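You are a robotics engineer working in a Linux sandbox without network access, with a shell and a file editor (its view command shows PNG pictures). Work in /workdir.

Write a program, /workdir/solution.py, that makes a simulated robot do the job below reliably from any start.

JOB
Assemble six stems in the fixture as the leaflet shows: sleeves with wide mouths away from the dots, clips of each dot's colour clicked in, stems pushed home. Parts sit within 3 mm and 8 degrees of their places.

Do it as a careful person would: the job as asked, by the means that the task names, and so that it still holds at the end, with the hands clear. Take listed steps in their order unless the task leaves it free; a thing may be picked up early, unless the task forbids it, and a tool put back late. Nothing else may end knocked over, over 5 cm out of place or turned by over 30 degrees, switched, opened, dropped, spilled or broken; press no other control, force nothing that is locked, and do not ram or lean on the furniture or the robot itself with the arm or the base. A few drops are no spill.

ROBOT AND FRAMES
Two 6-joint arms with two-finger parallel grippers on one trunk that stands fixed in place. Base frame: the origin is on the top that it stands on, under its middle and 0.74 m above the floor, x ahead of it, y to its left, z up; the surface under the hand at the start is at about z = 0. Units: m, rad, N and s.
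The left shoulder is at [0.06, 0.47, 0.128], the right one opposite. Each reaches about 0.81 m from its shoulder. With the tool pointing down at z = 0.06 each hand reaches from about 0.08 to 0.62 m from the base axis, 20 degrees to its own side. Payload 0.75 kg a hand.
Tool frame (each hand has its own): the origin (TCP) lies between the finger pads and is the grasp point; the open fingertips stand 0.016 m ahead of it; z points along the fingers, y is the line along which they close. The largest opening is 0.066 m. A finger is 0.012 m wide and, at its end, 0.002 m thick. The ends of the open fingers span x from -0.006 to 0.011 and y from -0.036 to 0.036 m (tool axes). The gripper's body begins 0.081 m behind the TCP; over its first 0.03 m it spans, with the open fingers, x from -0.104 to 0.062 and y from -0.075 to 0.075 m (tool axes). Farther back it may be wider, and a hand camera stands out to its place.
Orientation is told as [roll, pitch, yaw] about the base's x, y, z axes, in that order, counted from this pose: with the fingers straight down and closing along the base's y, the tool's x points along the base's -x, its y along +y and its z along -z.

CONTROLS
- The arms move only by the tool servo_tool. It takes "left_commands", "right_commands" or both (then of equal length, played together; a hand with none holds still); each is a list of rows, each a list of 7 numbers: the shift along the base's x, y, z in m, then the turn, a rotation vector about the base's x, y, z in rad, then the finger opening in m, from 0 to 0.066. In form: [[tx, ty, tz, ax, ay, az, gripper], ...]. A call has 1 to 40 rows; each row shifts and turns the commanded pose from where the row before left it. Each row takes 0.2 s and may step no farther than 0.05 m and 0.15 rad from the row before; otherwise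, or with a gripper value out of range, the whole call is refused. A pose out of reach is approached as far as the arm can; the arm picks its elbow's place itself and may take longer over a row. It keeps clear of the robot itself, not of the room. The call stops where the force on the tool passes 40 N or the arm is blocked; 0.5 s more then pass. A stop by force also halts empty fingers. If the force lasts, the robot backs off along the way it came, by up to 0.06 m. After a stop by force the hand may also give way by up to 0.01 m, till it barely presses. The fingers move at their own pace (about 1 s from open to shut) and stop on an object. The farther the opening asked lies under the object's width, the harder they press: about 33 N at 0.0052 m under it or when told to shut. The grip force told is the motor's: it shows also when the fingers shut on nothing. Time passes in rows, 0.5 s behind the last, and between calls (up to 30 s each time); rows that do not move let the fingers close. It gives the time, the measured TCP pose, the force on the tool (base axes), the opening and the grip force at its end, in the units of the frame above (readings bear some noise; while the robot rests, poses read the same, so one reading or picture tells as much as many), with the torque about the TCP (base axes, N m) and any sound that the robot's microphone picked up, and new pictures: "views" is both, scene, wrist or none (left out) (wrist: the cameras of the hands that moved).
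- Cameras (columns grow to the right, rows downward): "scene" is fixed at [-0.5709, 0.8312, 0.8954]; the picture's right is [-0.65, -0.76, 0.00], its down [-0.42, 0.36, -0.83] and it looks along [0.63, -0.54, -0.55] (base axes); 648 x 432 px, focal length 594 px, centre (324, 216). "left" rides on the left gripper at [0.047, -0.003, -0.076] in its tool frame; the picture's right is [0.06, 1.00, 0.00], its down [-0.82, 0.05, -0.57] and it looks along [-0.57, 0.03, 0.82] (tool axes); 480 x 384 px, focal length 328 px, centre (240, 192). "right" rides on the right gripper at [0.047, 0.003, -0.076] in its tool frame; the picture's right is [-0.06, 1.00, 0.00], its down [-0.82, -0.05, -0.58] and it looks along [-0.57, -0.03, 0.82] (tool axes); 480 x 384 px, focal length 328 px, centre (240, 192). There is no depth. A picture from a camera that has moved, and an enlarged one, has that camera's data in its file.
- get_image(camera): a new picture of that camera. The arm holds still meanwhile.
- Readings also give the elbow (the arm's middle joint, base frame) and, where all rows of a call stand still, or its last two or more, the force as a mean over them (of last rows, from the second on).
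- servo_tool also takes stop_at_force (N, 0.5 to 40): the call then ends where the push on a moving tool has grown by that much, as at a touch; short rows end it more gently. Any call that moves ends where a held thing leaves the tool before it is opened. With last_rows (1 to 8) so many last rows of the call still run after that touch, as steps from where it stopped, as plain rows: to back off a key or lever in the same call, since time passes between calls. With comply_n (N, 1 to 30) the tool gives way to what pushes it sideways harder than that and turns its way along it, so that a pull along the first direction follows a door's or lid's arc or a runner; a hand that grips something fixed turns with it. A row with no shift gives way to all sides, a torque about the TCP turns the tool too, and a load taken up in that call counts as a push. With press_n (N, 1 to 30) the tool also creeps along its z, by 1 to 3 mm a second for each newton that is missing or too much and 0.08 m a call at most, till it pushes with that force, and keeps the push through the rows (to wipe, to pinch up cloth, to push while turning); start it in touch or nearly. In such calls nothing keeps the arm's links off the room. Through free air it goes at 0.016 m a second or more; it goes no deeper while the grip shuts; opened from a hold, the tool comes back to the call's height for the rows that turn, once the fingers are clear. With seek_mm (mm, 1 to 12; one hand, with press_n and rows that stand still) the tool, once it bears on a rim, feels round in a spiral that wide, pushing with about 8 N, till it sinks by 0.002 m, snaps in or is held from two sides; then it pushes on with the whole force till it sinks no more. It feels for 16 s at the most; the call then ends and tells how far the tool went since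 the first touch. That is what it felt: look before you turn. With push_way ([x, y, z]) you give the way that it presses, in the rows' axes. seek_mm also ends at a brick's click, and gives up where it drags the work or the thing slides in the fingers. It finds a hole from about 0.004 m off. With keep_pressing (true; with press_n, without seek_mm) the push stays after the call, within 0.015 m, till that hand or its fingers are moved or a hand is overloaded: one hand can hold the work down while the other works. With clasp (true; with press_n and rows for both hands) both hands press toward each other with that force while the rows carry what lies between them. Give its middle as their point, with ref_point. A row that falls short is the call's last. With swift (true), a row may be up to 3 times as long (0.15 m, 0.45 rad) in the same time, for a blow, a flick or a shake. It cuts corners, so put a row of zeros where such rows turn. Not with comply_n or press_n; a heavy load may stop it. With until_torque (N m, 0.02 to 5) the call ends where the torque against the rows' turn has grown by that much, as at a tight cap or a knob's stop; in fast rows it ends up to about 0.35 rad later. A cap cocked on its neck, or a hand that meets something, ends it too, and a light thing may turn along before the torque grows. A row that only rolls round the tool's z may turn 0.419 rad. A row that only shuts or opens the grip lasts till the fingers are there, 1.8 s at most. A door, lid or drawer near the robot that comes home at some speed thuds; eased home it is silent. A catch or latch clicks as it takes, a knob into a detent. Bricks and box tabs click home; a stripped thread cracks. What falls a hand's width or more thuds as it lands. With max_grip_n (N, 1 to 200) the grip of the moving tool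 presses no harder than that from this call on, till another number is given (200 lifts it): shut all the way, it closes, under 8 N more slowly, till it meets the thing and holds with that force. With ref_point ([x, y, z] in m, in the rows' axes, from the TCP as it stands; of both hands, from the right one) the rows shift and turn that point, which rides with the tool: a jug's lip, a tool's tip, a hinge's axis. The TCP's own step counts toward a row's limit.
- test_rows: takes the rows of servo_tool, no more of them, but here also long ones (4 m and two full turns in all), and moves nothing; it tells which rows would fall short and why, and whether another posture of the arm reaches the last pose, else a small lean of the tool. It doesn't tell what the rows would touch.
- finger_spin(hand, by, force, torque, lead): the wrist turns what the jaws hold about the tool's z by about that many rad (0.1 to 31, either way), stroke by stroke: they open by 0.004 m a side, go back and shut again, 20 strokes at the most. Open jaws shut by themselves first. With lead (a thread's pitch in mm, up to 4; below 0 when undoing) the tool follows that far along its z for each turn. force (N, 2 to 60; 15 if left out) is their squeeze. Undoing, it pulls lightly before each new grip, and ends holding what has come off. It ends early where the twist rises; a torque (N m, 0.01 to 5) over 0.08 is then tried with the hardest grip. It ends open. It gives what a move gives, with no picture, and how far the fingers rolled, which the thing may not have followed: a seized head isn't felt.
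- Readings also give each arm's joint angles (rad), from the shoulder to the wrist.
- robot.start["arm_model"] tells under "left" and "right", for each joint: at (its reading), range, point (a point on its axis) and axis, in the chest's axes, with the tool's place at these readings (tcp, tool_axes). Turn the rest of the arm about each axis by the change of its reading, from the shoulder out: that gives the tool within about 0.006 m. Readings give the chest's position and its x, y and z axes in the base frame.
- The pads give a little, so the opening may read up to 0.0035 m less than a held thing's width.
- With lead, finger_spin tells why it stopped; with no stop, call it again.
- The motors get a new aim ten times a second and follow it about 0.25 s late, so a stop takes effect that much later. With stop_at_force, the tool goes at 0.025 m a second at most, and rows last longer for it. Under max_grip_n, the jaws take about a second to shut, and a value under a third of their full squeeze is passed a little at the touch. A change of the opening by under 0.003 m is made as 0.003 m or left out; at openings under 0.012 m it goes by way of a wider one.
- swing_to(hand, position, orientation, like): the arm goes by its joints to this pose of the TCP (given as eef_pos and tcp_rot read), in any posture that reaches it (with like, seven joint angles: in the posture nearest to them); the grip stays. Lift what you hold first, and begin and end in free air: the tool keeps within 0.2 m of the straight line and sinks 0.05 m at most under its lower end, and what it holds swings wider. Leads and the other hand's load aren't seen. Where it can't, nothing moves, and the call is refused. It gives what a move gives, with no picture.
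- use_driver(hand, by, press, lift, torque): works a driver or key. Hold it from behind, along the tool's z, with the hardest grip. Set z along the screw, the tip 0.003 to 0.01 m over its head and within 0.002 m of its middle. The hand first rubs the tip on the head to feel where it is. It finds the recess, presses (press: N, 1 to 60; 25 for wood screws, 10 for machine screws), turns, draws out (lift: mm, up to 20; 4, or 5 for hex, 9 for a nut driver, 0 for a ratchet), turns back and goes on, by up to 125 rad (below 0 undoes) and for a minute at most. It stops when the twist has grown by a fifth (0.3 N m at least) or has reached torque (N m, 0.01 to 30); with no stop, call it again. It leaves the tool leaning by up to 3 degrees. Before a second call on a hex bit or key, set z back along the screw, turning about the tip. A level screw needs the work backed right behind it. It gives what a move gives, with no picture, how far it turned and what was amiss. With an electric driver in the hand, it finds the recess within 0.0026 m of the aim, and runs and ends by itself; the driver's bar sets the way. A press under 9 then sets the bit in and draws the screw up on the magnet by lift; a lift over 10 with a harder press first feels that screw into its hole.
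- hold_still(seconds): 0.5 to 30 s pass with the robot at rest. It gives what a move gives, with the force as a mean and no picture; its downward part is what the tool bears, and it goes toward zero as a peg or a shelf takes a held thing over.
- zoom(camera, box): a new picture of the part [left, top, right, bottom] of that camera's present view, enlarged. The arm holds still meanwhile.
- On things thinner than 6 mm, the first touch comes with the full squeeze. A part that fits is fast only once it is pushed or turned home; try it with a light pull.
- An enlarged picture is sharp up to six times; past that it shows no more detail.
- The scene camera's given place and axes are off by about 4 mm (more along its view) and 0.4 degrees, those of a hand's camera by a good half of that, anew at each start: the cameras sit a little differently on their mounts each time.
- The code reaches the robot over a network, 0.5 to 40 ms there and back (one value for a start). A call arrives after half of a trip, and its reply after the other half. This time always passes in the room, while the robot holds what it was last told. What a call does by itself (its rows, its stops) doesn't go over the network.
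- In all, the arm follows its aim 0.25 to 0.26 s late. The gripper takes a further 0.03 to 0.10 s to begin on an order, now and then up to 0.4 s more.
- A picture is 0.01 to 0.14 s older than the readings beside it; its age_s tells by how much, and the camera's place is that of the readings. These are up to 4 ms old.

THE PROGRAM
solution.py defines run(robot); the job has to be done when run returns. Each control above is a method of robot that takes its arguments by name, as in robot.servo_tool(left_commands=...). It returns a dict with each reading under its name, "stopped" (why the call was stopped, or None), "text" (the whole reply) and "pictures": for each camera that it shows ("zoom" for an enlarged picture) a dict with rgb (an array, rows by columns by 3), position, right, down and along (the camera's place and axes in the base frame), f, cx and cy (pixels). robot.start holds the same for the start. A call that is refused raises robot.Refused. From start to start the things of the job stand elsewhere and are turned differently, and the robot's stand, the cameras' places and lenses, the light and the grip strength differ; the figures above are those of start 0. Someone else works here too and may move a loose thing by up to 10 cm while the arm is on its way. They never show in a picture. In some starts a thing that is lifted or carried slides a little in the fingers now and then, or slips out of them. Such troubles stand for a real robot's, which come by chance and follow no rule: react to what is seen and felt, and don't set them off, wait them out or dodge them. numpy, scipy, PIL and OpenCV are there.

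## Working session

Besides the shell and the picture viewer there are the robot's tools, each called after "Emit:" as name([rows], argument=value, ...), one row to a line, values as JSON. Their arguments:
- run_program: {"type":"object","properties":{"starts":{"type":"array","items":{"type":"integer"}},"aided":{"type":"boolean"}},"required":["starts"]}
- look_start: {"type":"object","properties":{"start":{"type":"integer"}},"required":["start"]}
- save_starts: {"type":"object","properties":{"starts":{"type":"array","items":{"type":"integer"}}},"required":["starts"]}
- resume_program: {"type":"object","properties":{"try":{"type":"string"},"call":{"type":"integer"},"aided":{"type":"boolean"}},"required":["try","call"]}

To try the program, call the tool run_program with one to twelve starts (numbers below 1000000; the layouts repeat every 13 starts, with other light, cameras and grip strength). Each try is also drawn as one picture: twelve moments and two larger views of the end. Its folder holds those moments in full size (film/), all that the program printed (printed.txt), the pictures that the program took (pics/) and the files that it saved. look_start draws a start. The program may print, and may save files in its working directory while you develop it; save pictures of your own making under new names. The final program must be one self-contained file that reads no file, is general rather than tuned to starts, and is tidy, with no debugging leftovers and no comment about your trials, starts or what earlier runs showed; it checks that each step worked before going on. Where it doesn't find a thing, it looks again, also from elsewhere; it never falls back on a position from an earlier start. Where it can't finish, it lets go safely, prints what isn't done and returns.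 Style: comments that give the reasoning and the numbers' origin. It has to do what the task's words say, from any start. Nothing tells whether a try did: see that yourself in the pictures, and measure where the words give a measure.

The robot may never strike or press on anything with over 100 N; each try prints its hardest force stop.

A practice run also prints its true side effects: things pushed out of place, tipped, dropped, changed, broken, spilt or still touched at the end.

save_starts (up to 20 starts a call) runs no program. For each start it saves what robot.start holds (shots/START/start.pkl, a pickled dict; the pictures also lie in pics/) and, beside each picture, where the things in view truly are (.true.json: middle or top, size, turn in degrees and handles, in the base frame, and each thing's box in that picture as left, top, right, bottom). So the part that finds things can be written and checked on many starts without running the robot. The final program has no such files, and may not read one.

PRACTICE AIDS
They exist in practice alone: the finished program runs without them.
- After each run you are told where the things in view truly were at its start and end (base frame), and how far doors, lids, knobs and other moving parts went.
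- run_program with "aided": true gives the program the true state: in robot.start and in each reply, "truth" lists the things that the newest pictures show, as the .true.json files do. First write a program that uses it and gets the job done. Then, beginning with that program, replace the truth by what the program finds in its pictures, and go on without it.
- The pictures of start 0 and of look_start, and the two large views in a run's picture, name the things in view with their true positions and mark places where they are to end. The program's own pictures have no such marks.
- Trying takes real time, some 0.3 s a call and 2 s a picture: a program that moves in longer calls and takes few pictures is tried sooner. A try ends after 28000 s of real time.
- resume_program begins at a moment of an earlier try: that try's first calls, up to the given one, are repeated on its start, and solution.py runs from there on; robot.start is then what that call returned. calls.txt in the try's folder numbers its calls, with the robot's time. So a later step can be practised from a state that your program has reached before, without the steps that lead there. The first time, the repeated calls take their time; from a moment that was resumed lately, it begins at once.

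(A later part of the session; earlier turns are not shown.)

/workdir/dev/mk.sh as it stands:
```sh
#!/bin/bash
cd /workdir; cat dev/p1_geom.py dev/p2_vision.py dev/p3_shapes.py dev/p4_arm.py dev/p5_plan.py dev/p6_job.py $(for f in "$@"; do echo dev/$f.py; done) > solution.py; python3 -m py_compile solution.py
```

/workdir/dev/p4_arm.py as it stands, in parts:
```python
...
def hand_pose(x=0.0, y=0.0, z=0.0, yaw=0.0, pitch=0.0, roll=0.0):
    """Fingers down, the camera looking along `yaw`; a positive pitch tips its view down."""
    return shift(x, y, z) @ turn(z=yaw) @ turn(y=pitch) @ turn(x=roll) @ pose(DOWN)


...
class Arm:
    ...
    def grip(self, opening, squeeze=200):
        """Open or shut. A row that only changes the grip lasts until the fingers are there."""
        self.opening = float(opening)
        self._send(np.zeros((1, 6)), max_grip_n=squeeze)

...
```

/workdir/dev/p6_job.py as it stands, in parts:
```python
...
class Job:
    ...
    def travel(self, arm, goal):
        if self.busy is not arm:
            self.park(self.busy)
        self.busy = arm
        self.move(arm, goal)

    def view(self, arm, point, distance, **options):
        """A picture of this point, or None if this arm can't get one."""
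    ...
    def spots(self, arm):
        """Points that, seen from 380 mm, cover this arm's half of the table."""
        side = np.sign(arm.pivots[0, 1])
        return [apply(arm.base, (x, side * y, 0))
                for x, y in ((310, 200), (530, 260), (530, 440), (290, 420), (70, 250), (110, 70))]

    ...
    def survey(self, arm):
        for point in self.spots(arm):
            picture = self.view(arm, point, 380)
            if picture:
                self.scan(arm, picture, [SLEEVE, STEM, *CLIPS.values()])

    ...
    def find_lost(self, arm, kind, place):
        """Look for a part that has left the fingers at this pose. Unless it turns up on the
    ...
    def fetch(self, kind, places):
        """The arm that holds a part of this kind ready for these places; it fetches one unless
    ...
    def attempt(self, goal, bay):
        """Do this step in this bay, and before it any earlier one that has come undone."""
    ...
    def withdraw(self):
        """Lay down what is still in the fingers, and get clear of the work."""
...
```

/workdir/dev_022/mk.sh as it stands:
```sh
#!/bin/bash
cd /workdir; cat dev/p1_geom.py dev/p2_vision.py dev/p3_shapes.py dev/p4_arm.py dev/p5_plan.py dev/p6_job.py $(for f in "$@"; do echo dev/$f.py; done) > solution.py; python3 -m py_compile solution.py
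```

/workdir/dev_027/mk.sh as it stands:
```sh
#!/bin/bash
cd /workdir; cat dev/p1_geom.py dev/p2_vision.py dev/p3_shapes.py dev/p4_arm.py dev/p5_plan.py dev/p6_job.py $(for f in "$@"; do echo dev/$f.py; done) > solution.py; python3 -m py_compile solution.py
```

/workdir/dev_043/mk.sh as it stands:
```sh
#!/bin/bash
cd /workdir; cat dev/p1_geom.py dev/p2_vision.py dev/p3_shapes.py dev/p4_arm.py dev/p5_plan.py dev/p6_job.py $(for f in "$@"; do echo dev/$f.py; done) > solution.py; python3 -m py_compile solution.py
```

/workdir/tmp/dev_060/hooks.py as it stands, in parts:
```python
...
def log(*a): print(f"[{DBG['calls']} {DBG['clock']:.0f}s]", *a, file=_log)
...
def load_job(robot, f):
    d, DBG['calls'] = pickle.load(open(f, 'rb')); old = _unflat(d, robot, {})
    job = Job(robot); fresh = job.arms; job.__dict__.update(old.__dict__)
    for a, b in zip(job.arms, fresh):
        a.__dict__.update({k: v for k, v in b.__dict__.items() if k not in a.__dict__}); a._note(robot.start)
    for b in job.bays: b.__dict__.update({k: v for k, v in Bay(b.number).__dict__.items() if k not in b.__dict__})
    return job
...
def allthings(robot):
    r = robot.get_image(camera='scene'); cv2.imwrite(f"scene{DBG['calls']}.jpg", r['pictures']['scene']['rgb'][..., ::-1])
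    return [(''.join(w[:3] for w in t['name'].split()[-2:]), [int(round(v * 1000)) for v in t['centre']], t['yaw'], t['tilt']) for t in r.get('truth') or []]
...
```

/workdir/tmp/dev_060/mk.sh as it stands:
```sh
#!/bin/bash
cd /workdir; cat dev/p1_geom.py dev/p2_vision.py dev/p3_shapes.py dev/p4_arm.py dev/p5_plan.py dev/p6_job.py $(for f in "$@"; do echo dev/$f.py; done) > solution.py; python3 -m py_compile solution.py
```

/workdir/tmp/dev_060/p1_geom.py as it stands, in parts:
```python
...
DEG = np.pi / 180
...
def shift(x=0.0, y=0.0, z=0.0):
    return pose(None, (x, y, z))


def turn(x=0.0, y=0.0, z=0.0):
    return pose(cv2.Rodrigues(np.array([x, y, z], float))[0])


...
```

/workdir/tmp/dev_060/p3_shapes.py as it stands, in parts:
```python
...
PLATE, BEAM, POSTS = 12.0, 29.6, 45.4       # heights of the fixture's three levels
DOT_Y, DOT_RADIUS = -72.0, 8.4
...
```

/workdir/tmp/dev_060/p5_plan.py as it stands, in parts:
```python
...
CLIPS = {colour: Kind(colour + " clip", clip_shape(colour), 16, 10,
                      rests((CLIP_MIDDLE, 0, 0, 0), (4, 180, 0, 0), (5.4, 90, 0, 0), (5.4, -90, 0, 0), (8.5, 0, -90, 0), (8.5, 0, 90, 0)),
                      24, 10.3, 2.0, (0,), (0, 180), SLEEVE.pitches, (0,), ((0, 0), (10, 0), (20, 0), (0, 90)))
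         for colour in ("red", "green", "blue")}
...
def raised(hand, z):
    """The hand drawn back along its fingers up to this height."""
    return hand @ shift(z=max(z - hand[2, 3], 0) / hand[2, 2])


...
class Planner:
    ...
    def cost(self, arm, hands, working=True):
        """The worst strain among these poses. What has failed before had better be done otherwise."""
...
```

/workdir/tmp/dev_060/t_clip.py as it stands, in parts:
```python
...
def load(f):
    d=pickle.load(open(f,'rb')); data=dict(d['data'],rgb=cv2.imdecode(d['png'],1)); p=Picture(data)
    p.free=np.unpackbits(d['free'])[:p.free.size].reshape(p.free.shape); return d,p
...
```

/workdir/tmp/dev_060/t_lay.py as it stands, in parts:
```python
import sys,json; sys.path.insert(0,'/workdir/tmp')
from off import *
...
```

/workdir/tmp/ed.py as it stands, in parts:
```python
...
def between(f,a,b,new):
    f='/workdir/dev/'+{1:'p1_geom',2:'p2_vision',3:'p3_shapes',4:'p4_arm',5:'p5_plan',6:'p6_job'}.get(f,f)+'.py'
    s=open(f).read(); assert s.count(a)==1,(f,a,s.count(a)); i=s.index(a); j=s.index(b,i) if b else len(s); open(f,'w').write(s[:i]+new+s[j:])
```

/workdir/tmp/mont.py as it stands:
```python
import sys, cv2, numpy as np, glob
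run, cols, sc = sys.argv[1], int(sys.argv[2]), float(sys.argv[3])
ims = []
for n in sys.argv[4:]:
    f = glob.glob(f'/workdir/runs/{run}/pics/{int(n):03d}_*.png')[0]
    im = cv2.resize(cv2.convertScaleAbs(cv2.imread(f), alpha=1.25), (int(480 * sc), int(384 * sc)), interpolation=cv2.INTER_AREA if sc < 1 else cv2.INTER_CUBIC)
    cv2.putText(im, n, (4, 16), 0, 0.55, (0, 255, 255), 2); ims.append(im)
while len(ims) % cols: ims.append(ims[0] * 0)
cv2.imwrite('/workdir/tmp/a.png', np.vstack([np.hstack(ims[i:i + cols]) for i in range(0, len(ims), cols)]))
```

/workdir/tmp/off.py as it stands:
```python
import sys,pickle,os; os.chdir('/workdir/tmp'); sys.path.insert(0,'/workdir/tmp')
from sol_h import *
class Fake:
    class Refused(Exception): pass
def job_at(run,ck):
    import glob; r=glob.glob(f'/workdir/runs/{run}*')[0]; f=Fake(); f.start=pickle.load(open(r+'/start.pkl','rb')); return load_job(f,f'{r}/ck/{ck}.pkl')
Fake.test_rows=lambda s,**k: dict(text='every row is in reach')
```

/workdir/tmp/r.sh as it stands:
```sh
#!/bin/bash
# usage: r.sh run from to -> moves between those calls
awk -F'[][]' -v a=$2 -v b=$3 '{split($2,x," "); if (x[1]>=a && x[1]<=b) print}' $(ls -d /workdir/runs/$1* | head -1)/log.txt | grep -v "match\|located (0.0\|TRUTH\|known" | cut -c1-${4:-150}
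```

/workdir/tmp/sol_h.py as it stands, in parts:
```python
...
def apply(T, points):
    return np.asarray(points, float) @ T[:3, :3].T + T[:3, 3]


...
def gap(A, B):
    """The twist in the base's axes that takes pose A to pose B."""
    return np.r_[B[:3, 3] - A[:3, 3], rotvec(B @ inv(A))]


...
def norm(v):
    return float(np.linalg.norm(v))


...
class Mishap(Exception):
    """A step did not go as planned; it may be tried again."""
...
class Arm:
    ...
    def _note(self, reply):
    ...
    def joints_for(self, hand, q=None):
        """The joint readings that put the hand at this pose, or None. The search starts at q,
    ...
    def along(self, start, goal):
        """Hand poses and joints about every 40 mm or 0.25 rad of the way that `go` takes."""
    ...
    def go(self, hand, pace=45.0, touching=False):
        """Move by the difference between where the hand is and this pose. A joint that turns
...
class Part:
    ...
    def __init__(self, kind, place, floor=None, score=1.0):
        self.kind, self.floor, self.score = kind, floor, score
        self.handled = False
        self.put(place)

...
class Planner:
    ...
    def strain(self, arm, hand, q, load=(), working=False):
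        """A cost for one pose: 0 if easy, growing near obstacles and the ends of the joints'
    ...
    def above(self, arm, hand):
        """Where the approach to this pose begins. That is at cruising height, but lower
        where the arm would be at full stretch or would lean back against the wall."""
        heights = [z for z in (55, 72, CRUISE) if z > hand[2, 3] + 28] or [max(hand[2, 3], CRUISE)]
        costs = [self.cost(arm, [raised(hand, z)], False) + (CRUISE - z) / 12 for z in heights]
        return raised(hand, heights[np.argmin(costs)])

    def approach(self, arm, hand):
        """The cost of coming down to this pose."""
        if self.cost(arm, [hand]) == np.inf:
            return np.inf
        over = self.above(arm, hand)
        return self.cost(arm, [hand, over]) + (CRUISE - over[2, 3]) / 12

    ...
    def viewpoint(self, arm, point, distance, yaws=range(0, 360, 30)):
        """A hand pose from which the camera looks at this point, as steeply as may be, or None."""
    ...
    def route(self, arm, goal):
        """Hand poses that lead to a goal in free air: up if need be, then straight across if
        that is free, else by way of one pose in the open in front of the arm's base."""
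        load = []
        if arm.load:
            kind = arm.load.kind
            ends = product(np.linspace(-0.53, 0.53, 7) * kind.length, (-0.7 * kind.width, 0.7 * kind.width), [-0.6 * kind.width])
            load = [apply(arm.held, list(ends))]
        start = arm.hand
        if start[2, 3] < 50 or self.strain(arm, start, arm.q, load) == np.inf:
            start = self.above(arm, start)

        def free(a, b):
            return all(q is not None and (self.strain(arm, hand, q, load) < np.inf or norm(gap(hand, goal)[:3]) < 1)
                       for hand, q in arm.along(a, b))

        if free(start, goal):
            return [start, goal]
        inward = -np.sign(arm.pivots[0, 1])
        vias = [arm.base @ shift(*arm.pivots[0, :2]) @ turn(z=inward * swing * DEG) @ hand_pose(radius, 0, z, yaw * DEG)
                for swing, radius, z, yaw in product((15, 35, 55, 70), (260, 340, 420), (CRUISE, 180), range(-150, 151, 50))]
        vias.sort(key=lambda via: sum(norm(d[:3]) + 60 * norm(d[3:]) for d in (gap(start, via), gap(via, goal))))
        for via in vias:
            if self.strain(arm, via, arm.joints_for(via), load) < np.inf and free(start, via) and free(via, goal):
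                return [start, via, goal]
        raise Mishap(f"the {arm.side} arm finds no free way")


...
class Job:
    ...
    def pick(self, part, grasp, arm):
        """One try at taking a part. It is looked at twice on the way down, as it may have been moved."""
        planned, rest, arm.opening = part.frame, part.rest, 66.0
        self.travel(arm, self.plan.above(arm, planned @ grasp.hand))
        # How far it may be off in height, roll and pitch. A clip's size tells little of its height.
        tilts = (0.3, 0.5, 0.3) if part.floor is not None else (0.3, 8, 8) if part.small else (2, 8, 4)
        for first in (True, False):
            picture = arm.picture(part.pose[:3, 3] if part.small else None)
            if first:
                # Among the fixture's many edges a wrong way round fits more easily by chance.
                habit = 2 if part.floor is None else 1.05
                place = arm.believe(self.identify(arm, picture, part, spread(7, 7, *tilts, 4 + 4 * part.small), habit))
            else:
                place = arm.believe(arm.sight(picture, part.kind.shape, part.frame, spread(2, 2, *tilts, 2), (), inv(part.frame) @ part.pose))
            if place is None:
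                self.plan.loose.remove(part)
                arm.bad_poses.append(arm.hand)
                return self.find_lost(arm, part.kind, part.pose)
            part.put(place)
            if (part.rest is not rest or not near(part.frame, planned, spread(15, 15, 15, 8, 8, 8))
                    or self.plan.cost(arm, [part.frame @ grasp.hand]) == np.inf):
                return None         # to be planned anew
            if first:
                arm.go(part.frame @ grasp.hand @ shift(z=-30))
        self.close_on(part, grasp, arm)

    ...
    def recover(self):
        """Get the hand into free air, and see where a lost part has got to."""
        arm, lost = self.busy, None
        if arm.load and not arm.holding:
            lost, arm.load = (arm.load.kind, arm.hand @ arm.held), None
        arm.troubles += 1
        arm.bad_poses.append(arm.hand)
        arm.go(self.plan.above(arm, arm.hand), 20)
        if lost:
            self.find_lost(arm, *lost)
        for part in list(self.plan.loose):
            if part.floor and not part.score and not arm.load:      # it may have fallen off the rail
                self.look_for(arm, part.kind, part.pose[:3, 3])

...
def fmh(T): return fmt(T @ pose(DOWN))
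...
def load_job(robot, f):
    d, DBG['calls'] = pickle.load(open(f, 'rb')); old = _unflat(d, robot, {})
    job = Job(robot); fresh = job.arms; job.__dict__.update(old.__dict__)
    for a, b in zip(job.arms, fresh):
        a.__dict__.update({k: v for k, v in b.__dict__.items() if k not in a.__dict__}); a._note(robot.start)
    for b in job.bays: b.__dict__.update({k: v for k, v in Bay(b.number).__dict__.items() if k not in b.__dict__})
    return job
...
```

```bash
cd /workdir; tmp/r.sh 061_start220 603 608 150 | head -14; dev/mk.sh hooks; cp solution.py tmp/sol_h.py; cat > tmp/t1.py <<'E'
from off import *
j=job_at('061_start220','clip4'); a=j.arms[0]
import pickle
f=open('/workdir/runs/061_start220/raw.pkl','rb')
while True:
    try: n,k,rep=pickle.load(f)
    except EOFError: break
a._note(rep); print(fmh(a.hand),a.q, j.plan.strain(a,a.hand,a.q), a.joints_for(a.hand), fmh(j.plan.above(a,a.hand)))
E
cd tmp; python3 t1.py
```

```text
[603 989s]   r 7 [ 14.  -49.7  70.6] g0  -> [ 243.8 -316.6  105.8] F [-0.9, 1.1, -4.7] w10.6 
[603 989s]   go (-123.9,-311.7,90.0|0.0,30.0,-74.7) off [-2.3  3.2 -1.6]
[604 997s]   r 38 [220.2 242.9  -0.6] g0  -> [467.7 -82.1  99.2] F [0.1, -0.4, 0.3] w10.6 {'right hand out of reach, approached as far as the arm can'
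[604 997s]   go (100.0,-68.0,90.0|0.0,0.0,180.0) off [  2.7  -8.8 -10.3]
[605 998s]   r 6 [ -3.2   8.4 -46.2] g0  -> [459.4 -76.5  54.8] F [-10.1, -10.2, -0.9] w10.6 
[605 998s]   go (100.0,-68.0,25.0|0.0,0.0,180.0) off [-5.1 -2.7 10.9]
[606 1000s]   r 1 [0. 0. 0.] g30 {'max_grip_n': 200} -> [459.8 -80.1  55.8] F [-13.4, -13.5, 1.9] w28.3 
[607 1001s]   r 5 [ 5.3  2.8 44.3] g30  -> [469.  -70.6 102.1] F [-1.1, -1.2, 1.7] w29.5 
[607 1001s]   go (100.0,-68.0,90.0|0.0,0.0,180.0) off [ 4.6  3.6 -6.8]
[608 1001s] MISHAP the right arm finds no free way
[608 1001s] MISHAP the right arm finds no free way
[608 1001s] CHECKPOINT clip4 608
[608 1001s] STEP clip 4 real 380s
[608 1001s]  CHOSE None
(104.6,-64.4,83.2|-0.4,0.2,179.8) [ 0.77  1.07  0.23  0.02  1.89 -2.46] inf [ 0.77  1.07  0.23  0.02  1.89 -2.46] (104.6,-64.4,90.0|-0.4,0.2,179.8)
```

```bash
cd /workdir; python3 - <<'E'
import sys; sys.path.insert(0,'/workdir/tmp'); from ed import *
between(5,"        def free(a, b):","        if free(start, goal):",
'''        def free(a, b, leeway=0):
            return all(q is not None and (self.strain(arm, hand, q, load) < np.inf or norm(gap(hand, goal)[:3]) < 1
                                          or norm(gap(hand, a)[:3]) < leeway) for hand, q in arm.along(a, b))

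''')
between(5,"        for via in vias:","        raise Mishap(f\"the {arm.side} arm finds",
'''        # Out of a tight spot the first 100 mm can't be free, but they lead towards the open.
        for leeway, via in product((0, 100), vias):
            if self.strain(arm, via, arm.joints_for(via), load) < np.inf and free(start, via, leeway) and free(via, goal):
                return [start, via, goal]
''')
sub(5,'''        self.handled = False
''','''        self.handled, self.looks = False, 0
''')
sub(6,'''                # Among the fixture's many edges a wrong way round fits more easily by chance.
                habit = 2 if part.floor is None else 1.05
''','''                # Among the fixture's many edges a wrong way round fits more easily by chance. And
                # two viewpoints that disagree must not send the hand to and fro for ever.
                habit = (2 if part.floor is None else 1.05) + 0.2 * part.looks
                part.looks += 1
''')
sub('hooks',"    for b in job.bays: b.__dict__","    for p in job.plan.loose: p.__dict__.setdefault('looks', 0)\n    for b in job.bays: b.__dict__")
E
dev/mk.sh hooks; cp solution.py tmp/sol_h.py; cat >> tmp/t1.py <<'E'
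import time; t=time.time(); print([fmh(h) for h in j.plan.route(a, j.plan.viewpoint(a,np.array([60,-80,0.]),300))], time.time()-t)
E
cd tmp; python3 t1.py
```

```text
(104.6,-64.4,83.2|-0.4,0.2,179.8) [ 0.77  1.07  0.23  0.02  1.89 -2.46] inf [ 0.77  1.07  0.23  0.02  1.89 -2.46] (104.6,-64.4,90.0|-0.4,0.2,179.8)Traceback (most recent call last):
  File "/workdir/tmp/t1.py", line 9, in <module>
    import time; t=time.time(); print([fmh(h) for h in j.plan.route(a, j.plan.viewpoint(a,np.array([60,-80,0.]),300))], time.time()-t)
                                                       ~~~~~~~~~~~~^^^^^^^^^^^^^^^^^^^^^^^^^^^^^^^^^^^^^^^^^^^^^^^^^^
  File "/workdir/tmp/sol_h.py", line 1286, in route
    raise Mishap(f"the {arm.side} arm finds no free way")
sol_h.Mishap: the right arm finds no free way
```

```bash
cd /workdir/tmp; sed -i '$d' t1.py; cat >> t1.py <<'E'
goal=j.plan.viewpoint(a,np.array([60,-80,0.]),300); st=j.plan.above(a,a.hand); print(fmh(goal), a.joints_for(st), a.limits.T)
via=a.base @ shift(*a.pivots[0, :2]) @ turn(z=55*DEG) @ hand_pose(340,0,90,150*DEG)
for s in (st,a.hand):
  print([(fmh(h), None if q is None else (q[2].round(2), j.plan.strain(a,h,q))) for h,q in a.along(s,via)])
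E
python3 t1.py
```

```text
(104.6,-64.4,83.2|-0.4,0.2,179.8) [ 0.77  1.07  0.23  0.02  1.89 -2.46] inf [ 0.77  1.07  0.23  0.02  1.89 -2.46] (104.6,-64.4,90.0|-0.4,0.2,179.8)
(117.0,-196.5,156.3|0.0,0.0,120.0) None [[-1.16 -1.82  0.03 -3.05 -1.83 -3.05]
 [ 1.36  1.22  3.11  3.05  2.2   3.05]]
[('(-116.9,-194.8,89.1|0.1,0.1,-155.8)', None)]
[('(73.0,-83.0,84.0|-0.3,0.1,-176.8)', (np.float64(0.86), np.float64(1.1180854939880014))), ('(41.3,-101.6,84.9|-0.3,0.1,-173.3)', (np.float64(1.14), np.float64(0.3008127630453572))), ('(9.7,-120.3,85.7|-0.2,0.1,-169.8)', (np.float64(1.36), 0.0)), ('(-21.9,-138.9,86.6|-0.1,0.1,-166.3)', (np.float64(1.54), np.float64(0.12844011191556204))), ('(-53.6,-157.5,87.4|-0.1,0.1,-162.8)', (np.float64(1.7), np.float64(0.2921540201412576))), ('(-85.2,-176.2,88.3|-0.0,0.1,-159.3)', (np.float64(1.84), np.float64(0.4297632583200328))), ('(-116.9,-194.8,89.1|0.1,0.1,-155.8)', (np.float64(1.97), np.float64(0.5339305106519232)))]
```

```bash
cd /workdir; grep -c -E "no free way|can't reach" runs/0[4-6]*/printed.txt runs/0[4-6]*/log.txt | grep -v ":0" | tr '\n' ' '; python3 - <<'E'
import sys; sys.path.insert(0,'/workdir/tmp'); from ed import *
sub(5,'''    def approach(self, arm, hand):
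''','''    def way_out(self, arm):
        """Above the hand; an arm at full stretch has to draw in a little to get there."""
        over = self.above(arm, arm.hand)
        inward = (apply(arm.base, arm.pivots[0]) - over[:3, 3]) * (1, 1, 0)
        return over if arm.joints_for(over) is not None else shift(*inward / 20) @ over

    def approach(self, arm, hand):
''')
sub(5,"            start = self.above(arm, start)\n","            start = self.way_out(arm)\n")
sub(6,"        arm.go(self.plan.above(arm, arm.hand), 20)\n","        arm.go(self.plan.way_out(arm), 20)\n")
E
dev/mk.sh hooks; cp solution.py tmp/sol_h.py; cd tmp; sed -i '$d' t1.py; sed -i '$d' t1.py; echo 'print([fmh(h) for h in j.plan.route(a, goal)])' >> t1.py; python3 t1.py | tail -1
```

```text
runs/050_start145/printed.txt:11 runs/049_start143/log.txt:3 runs/050_start145/log.txt:11 runs/061_start220/log.txt:98 ['(83.6,-84.7,90.0|-0.4,0.2,179.8)', '(117.0,-196.5,156.3|0.0,0.0,120.0)']
```

```bash
cd /workdir; cat > dev/x24.py <<'E'
def main(robot):
    job = load_job(robot, '/workdir/runs/061_start220/ck/clip4.pkl')
    job.attempt('clip', job.bays[4])
    drops = [(-50, -88, 60, 45)]
    for bay, (x, y, z, yaw) in zip(job.bays[5:], drops):
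        kind = CLIPS[bay.colour]
        arm = job.fetch(kind, [shift(z=z) @ bay.pocket for z in (2, 22)])
        hand = min((hand_pose(x, y, z, (yaw + e) * DEG) for e in (0, 180)), key=lambda h: job.plan.cost(arm, [h]))
        job.travel(arm, raised(hand, 90)); arm.go(hand, 15); arm.grip(30); arm.go(raised(hand, 90))
        arm.load = None
        log('TRUTH dropped', [t for t in allthings(robot) if 'cli' in t[0]])
        job.find_lost(arm, kind, shift(x + 30, y - 20, 90))
        job.attempt('clip', bay)
    job.withdraw()
    log('FINAL', allthings(robot))
E
dev/mk.sh hooks x24
```

```text
(no output)
```

Emit:
resume_program(try="061_start220", call=608, aided=true)

```text
start 220: the program crashed; ended at 1404 s after 217 calls; force stops 0; side effects: none; picture: runs/062_start220/film.png
truly, at the start (base frame, m): large grey sleeve middle [0.16, 0.09, 0.013], turned 22.0 degrees; thick orange stem middle [0.232, 0.296, 0.006], turned -92.0 degrees; large grey sleeve middle [0.21, -0.442, 0.013], turned -69.0 degrees; thick orange stem middle [0.286, 0.333, 0.006], turned -87.0 degrees; large grey sleeve middle [0.442, -0.167, 0.013], turned 39.0 degrees; thick orange stem middle [0.131, 0.272, 0.006], turned -109.0 degrees; large grey sleeve middle [0.382, -0.389, 0.013], turned 80.0 degrees; thick orange stem middle [0.342, 0.347, 0.006], turned -94.0 degrees; large grey sleeve middle [0.515, -0.35, 0.013], turned 2.0 degrees; thick orange stem middle [0.419, 0.236, 0.006], turned -90.0 degrees; large grey sleeve middle [0.479, -0.439, 0.013], turned -148.0 degrees; thick orange stem middle [0.55, 0.423, 0.006], turned -7.0 degrees; clip board middle [0.146, -0.231, 0.008], turned -73.0 degrees; leaflet middle [0.628, -0.051, 0.133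], turned -94.0 degrees
truly, at the end (base frame, m): large grey sleeve middle [0.245, 0.001, 0.043], turned -90.0 degrees; thick orange stem middle [0.245, -0.031, 0.04], turned -90.0 degrees; large grey sleeve middle [0.484, 0.001, 0.043], turned -90.0 degrees; thick orange stem middle [0.286, 0.333, 0.006], turned -87.0 degrees; large grey sleeve middle [0.294, 0.002, 0.043], turned -90.0 degrees; thick orange stem middle [0.131, 0.272, 0.006], turned -109.0 degrees; large grey sleeve middle [0.438, 0.002, 0.043], turned -90.0 degrees; thick orange stem middle [0.342, 0.347, 0.006], turned -94.0 degrees; large grey sleeve middle [0.341, 0.001, 0.043], turned -90.0 degrees; thick orange stem middle [0.419, 0.236, 0.006], turned -90.0 degrees; large grey sleeve middle [0.389, 0.002, 0.043], turned -90.0 degrees; thick orange stem middle [0.55, 0.423, 0.006], turned -7.0 degrees; blue clip middle [0.294, -0.001, 0.055], turned -91.0 degrees; green clip middle [0.341, -0.002, 0.055], turned -90.0 degrees; red clip middle [0.129, -0.176, 0.02], turned -73.0 degrees; clip board middle [0.146, -0.231, 0.008], turned -73.0 degrees
Bay 5: no green clip is to be found.
Traceback (most recent call last):
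  File "solution.py", line 2160, in run
    try: main(Spy(robot))
         ~~~~^^^^^^^^^^^^
  File "solution.py", line 2165, in main
    job.attempt('clip', job.bays[4])
    ~~~~~~~~~~~^^^^^^^^^^^^^^^^^^^^^
  File "solution.py", line 2125, in g
    r = f(*a, **k)
  File "solution.py", line 1987, in attempt
    raise Mishap(f"bay {bay.number + 1} can't be finished")
<run_path>.Mishap: bay 5 can't be finished
```

```bash
cd /workdir; ls runs/062_start220/pics | head -8; grep -E "match" runs/062_start220/log.txt | awk '{print $4,$5}' | uniq -c | head; python3 tmp/mont.py runs/062_start220 3 0.8 $(ls runs/062_start220/pics | grep -E "right.png" | head -6 | cut -d_ -f1 | sed 's/^0*//')
```

```text
662_scene.json
662_scene.png
665_right.json
665_right.png
667_right.json
667_right.png
669_right.json
669_right.pngTraceback (most recent call last):
  File "/workdir/tmp/mont.py", line 5, in <module>
    f = glob.glob(f'/workdir/runs/{run}/pics/{int(n):03d}_*.png')[0]
        ~~~~~~~~~~~~~~~~~~~~~~~~~~~~~~~~~~~~~~~~~~~~~~~~~~~~~~~~~^^^
IndexError: list index out of range
```

View /workdir/tmp/a.png

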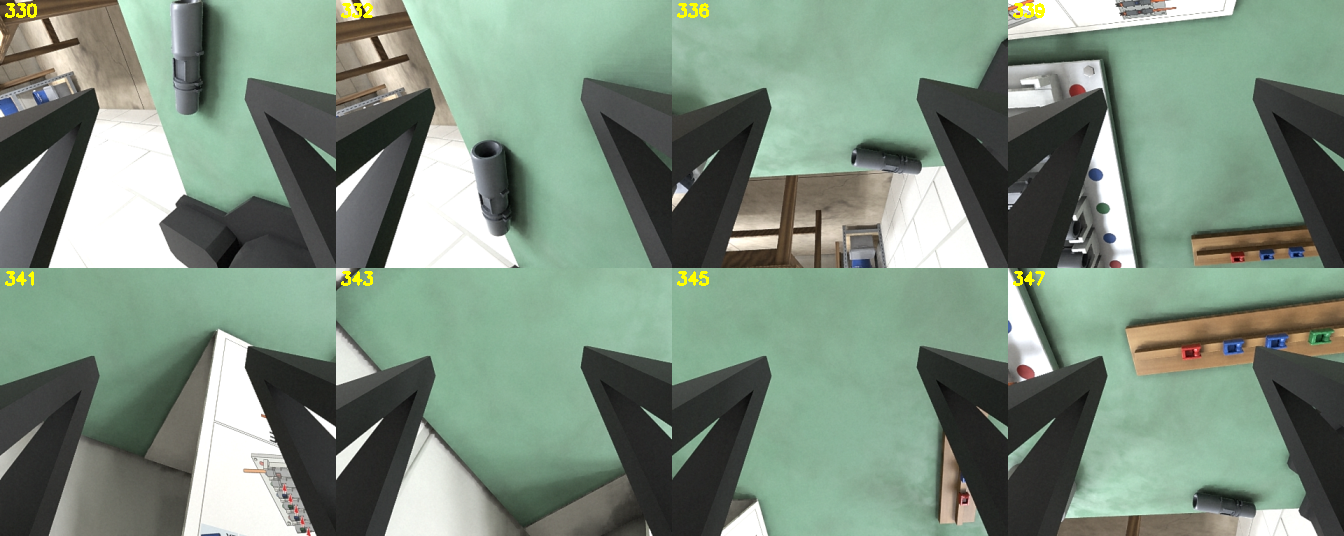

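```bash
cd /workdir; python3 tmp/mont.py 062_start220 3 0.8 $(ls runs/062_start220/pics | grep -E "right.png" | head -6 | cut -d_ -f1 | sed 's/^0*//'); grep -c match runs/062_start220/log.txt
```

```text
0
```

View /workdir/tmp/a.png

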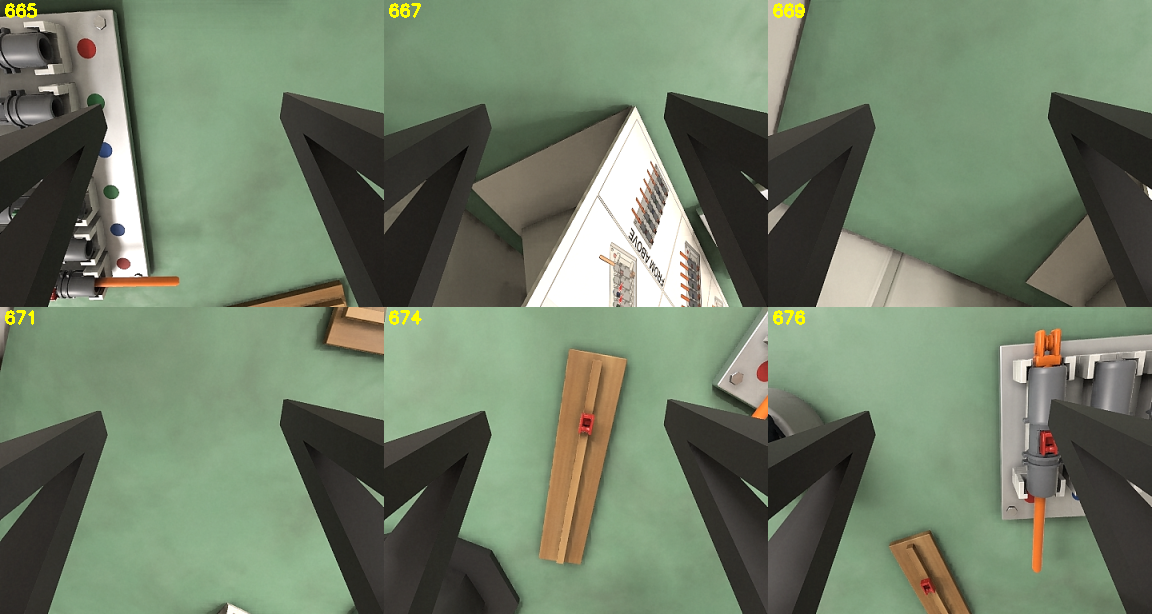

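```bash
cd /workdir; python3 - <<'E'
import sys; sys.path.insert(0,'/workdir/tmp'); from ed import *
sub(6,'''            for point in self.spots(arm):
                picture = self.view(arm, point + (offset, offset / 2, 0), distance)
''','''            for point in self.spots(arm) + [np.array([0, DOT_Y, PLATE])]:
                picture = self.view(arm, point + (offset, offset / 2, 0), distance)
''')
E
dev/mk.sh hooks x24
```

```text
(no output)
```

Emit:
resume_program(try="061_start220", call=608, aided=true)

```text
start 220: the program ran to its end; ended at 1373 s after 231 calls; force stops 0; side effects: none; picture: runs/063_start220/film.png
truly, at the start (base frame, m): large grey sleeve middle [0.16, 0.09, 0.013], turned 22.0 degrees; thick orange stem middle [0.232, 0.296, 0.006], turned -92.0 degrees; large grey sleeve middle [0.21, -0.442, 0.013], turned -69.0 degrees; thick orange stem middle [0.286, 0.333, 0.006], turned -87.0 degrees; large grey sleeve middle [0.442, -0.167, 0.013], turned 39.0 degrees; thick orange stem middle [0.131, 0.272, 0.006], turned -109.0 degrees; large grey sleeve middle [0.382, -0.389, 0.013], turned 80.0 degrees; thick orange stem middle [0.342, 0.347, 0.006], turned -94.0 degrees; large grey sleeve middle [0.515, -0.35, 0.013], turned 2.0 degrees; thick orange stem middle [0.419, 0.236, 0.006], turned -90.0 degrees; large grey sleeve middle [0.479, -0.439, 0.013], turned -148.0 degrees; thick orange stem middle [0.55, 0.423, 0.006], turned -7.0 degrees; clip board middle [0.146, -0.231, 0.008], turned -73.0 degrees; leaflet middle [0.628, -0.051, 0.133], turned -94.0 degrees
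truly, at the end (base frame, m): large grey sleeve middle [0.245, 0.001, 0.043], turned -91.0 degrees; thick orange stem middle [0.244, -0.03, 0.04], turned -92.0 degrees; large grey sleeve middle [0.485, 0.001, 0.043], turned -90.0 degrees; thick orange stem middle [0.286, 0.333, 0.006], turned -87.0 degrees; large grey sleeve middle [0.294, 0.002, 0.043], turned -90.0 degrees; thick orange stem middle [0.131, 0.272, 0.006], turned -109.0 degrees; large grey sleeve middle [0.437, 0.002, 0.043], turned -90.0 degrees; thick orange stem middle [0.342, 0.347, 0.006], turned -94.0 degrees; large grey sleeve middle [0.341, 0.001, 0.043], turned -90.0 degrees; thick orange stem middle [0.419, 0.236, 0.006], turned -90.0 degrees; large grey sleeve middle [0.389, 0.002, 0.043], turned -90.0 degrees; thick orange stem middle [0.55, 0.423, 0.006], turned -7.0 degrees; green clip middle [0.437, -0.001, 0.055], turned -92.0 degrees; blue clip middle [0.294, -0.001, 0.055], turned -91.0 degrees; green clip middle [0.341, -0.002, 0.055], turned -90.0 degrees; red clip middle [0.485, -0.002, 0.055], turned -90.0 degrees
```

```bash
cd /workdir; grep -E "TRUTH dropped|CHOSE|MISHAP|STEP" runs/063_start220/log.txt | cut -c1-200 | head -30
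```

```text
[608 0s] STEP clip 4 real 0s
[608 0s]  CHOSE None
[625 1028s]  CHOSE ('green clip', '(58.9,-71.2,16.0|180.0,0.0,-0.3)', 'right', 2.0, '(-0.0,-0.7,0.9|0.0,38.0,-90.0)', 'SHUNT')
[643 1060s]  CHOSE ('green clip', '(61.1,-227.4,5.4|90.0,0.0,30.6)', 'right', 3.8, '(-0.0,-0.9,0.7|0.0,-52.0,90.0)', 'SHUNT')
[663 1098s]  CHOSE ('green clip', '(83.8,-312.2,3.5|0.0,0.0,30.3)', 'right', 2.2, '(-2.0,0.0,-0.0|0.0,-23.0,180.0)', 'square')
[699 1152s]  CHOSE ('red clip', '(-240.8,-177.2,20.0|0.0,0.0,-74.0)', 'right', 2.4, '(0.0,0.0,-2.0|0.0,0.0,0.0)', 'SHUNT')
[717 1179s]  CHOSE ('red clip', '(-164.2,-175.2,3.5|0.0,0.0,-73.1)', 'right', 0.9, '(-2.5,0.0,0.5|0.0,30.0,0.0)', 'square')
[733 1204s] TRUTH dropped [('blucli', [389, -1, 55], -89.0, 0), ('grecli', [437, -1, 55], -92.0, 0), ('blucli', [294, -1, 55], -91.0, 0), ('grecli', [341, -2, 55], -90.0, 0)]
[736 1206s] STEP clip 5 real 86s
[736 1206s]  CHOSE ('red clip', '(-44.9,-134.0,5.4|90.0,0.0,171.1)', 'right', 0.0, '(0.0,0.0,-2.0|0.0,0.0,0.0)', 'SHUNT')
[738 1213s]  CHOSE ('red clip', '(-45.5,-134.3,5.4|-90.0,0.0,-9.3)', 'right', 0.0, '(0.0,0.0,-2.0|0.0,0.0,0.0)', 'SHUNT')
[760 1248s]  CHOSE ('red clip', '(-42.0,-134.1,5.4|-90.0,0.0,-100.3)', 'right', 3.7, '(0.0,0.7,0.9|-0.0,38.0,90.0)', 'SHUNT')
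[763 1253s]  CHOSE ('red clip', '(-41.4,-133.4,5.4|-90.0,0.0,79.6)', 'right', 0.0, '(0.0,0.0,-2.0|0.0,0.0,0.0)', 'SHUNT')
[781 1281s]  CHOSE ('red clip', '(-41.7,-132.6,5.4|-90.0,0.0,111.2)', 'right', 4.6, '(0.0,0.7,0.9|-0.0,38.0,90.0)', 'SHUNT')
[804 1317s]  CHOSE ('red clip', '(-60.2,-192.1,3.5|0.0,0.0,80.7)', 'right', 1.2, '(-2.5,0.0,0.5|0.0,-30.0,180.0)', 'square')
```

```bash
cd /workdir; dev/mk.sh hooks; du -sh runs; df -h . | tail -1
```

```text
11G	runs
/dev/vda        252G   13G   69G  15% /
```

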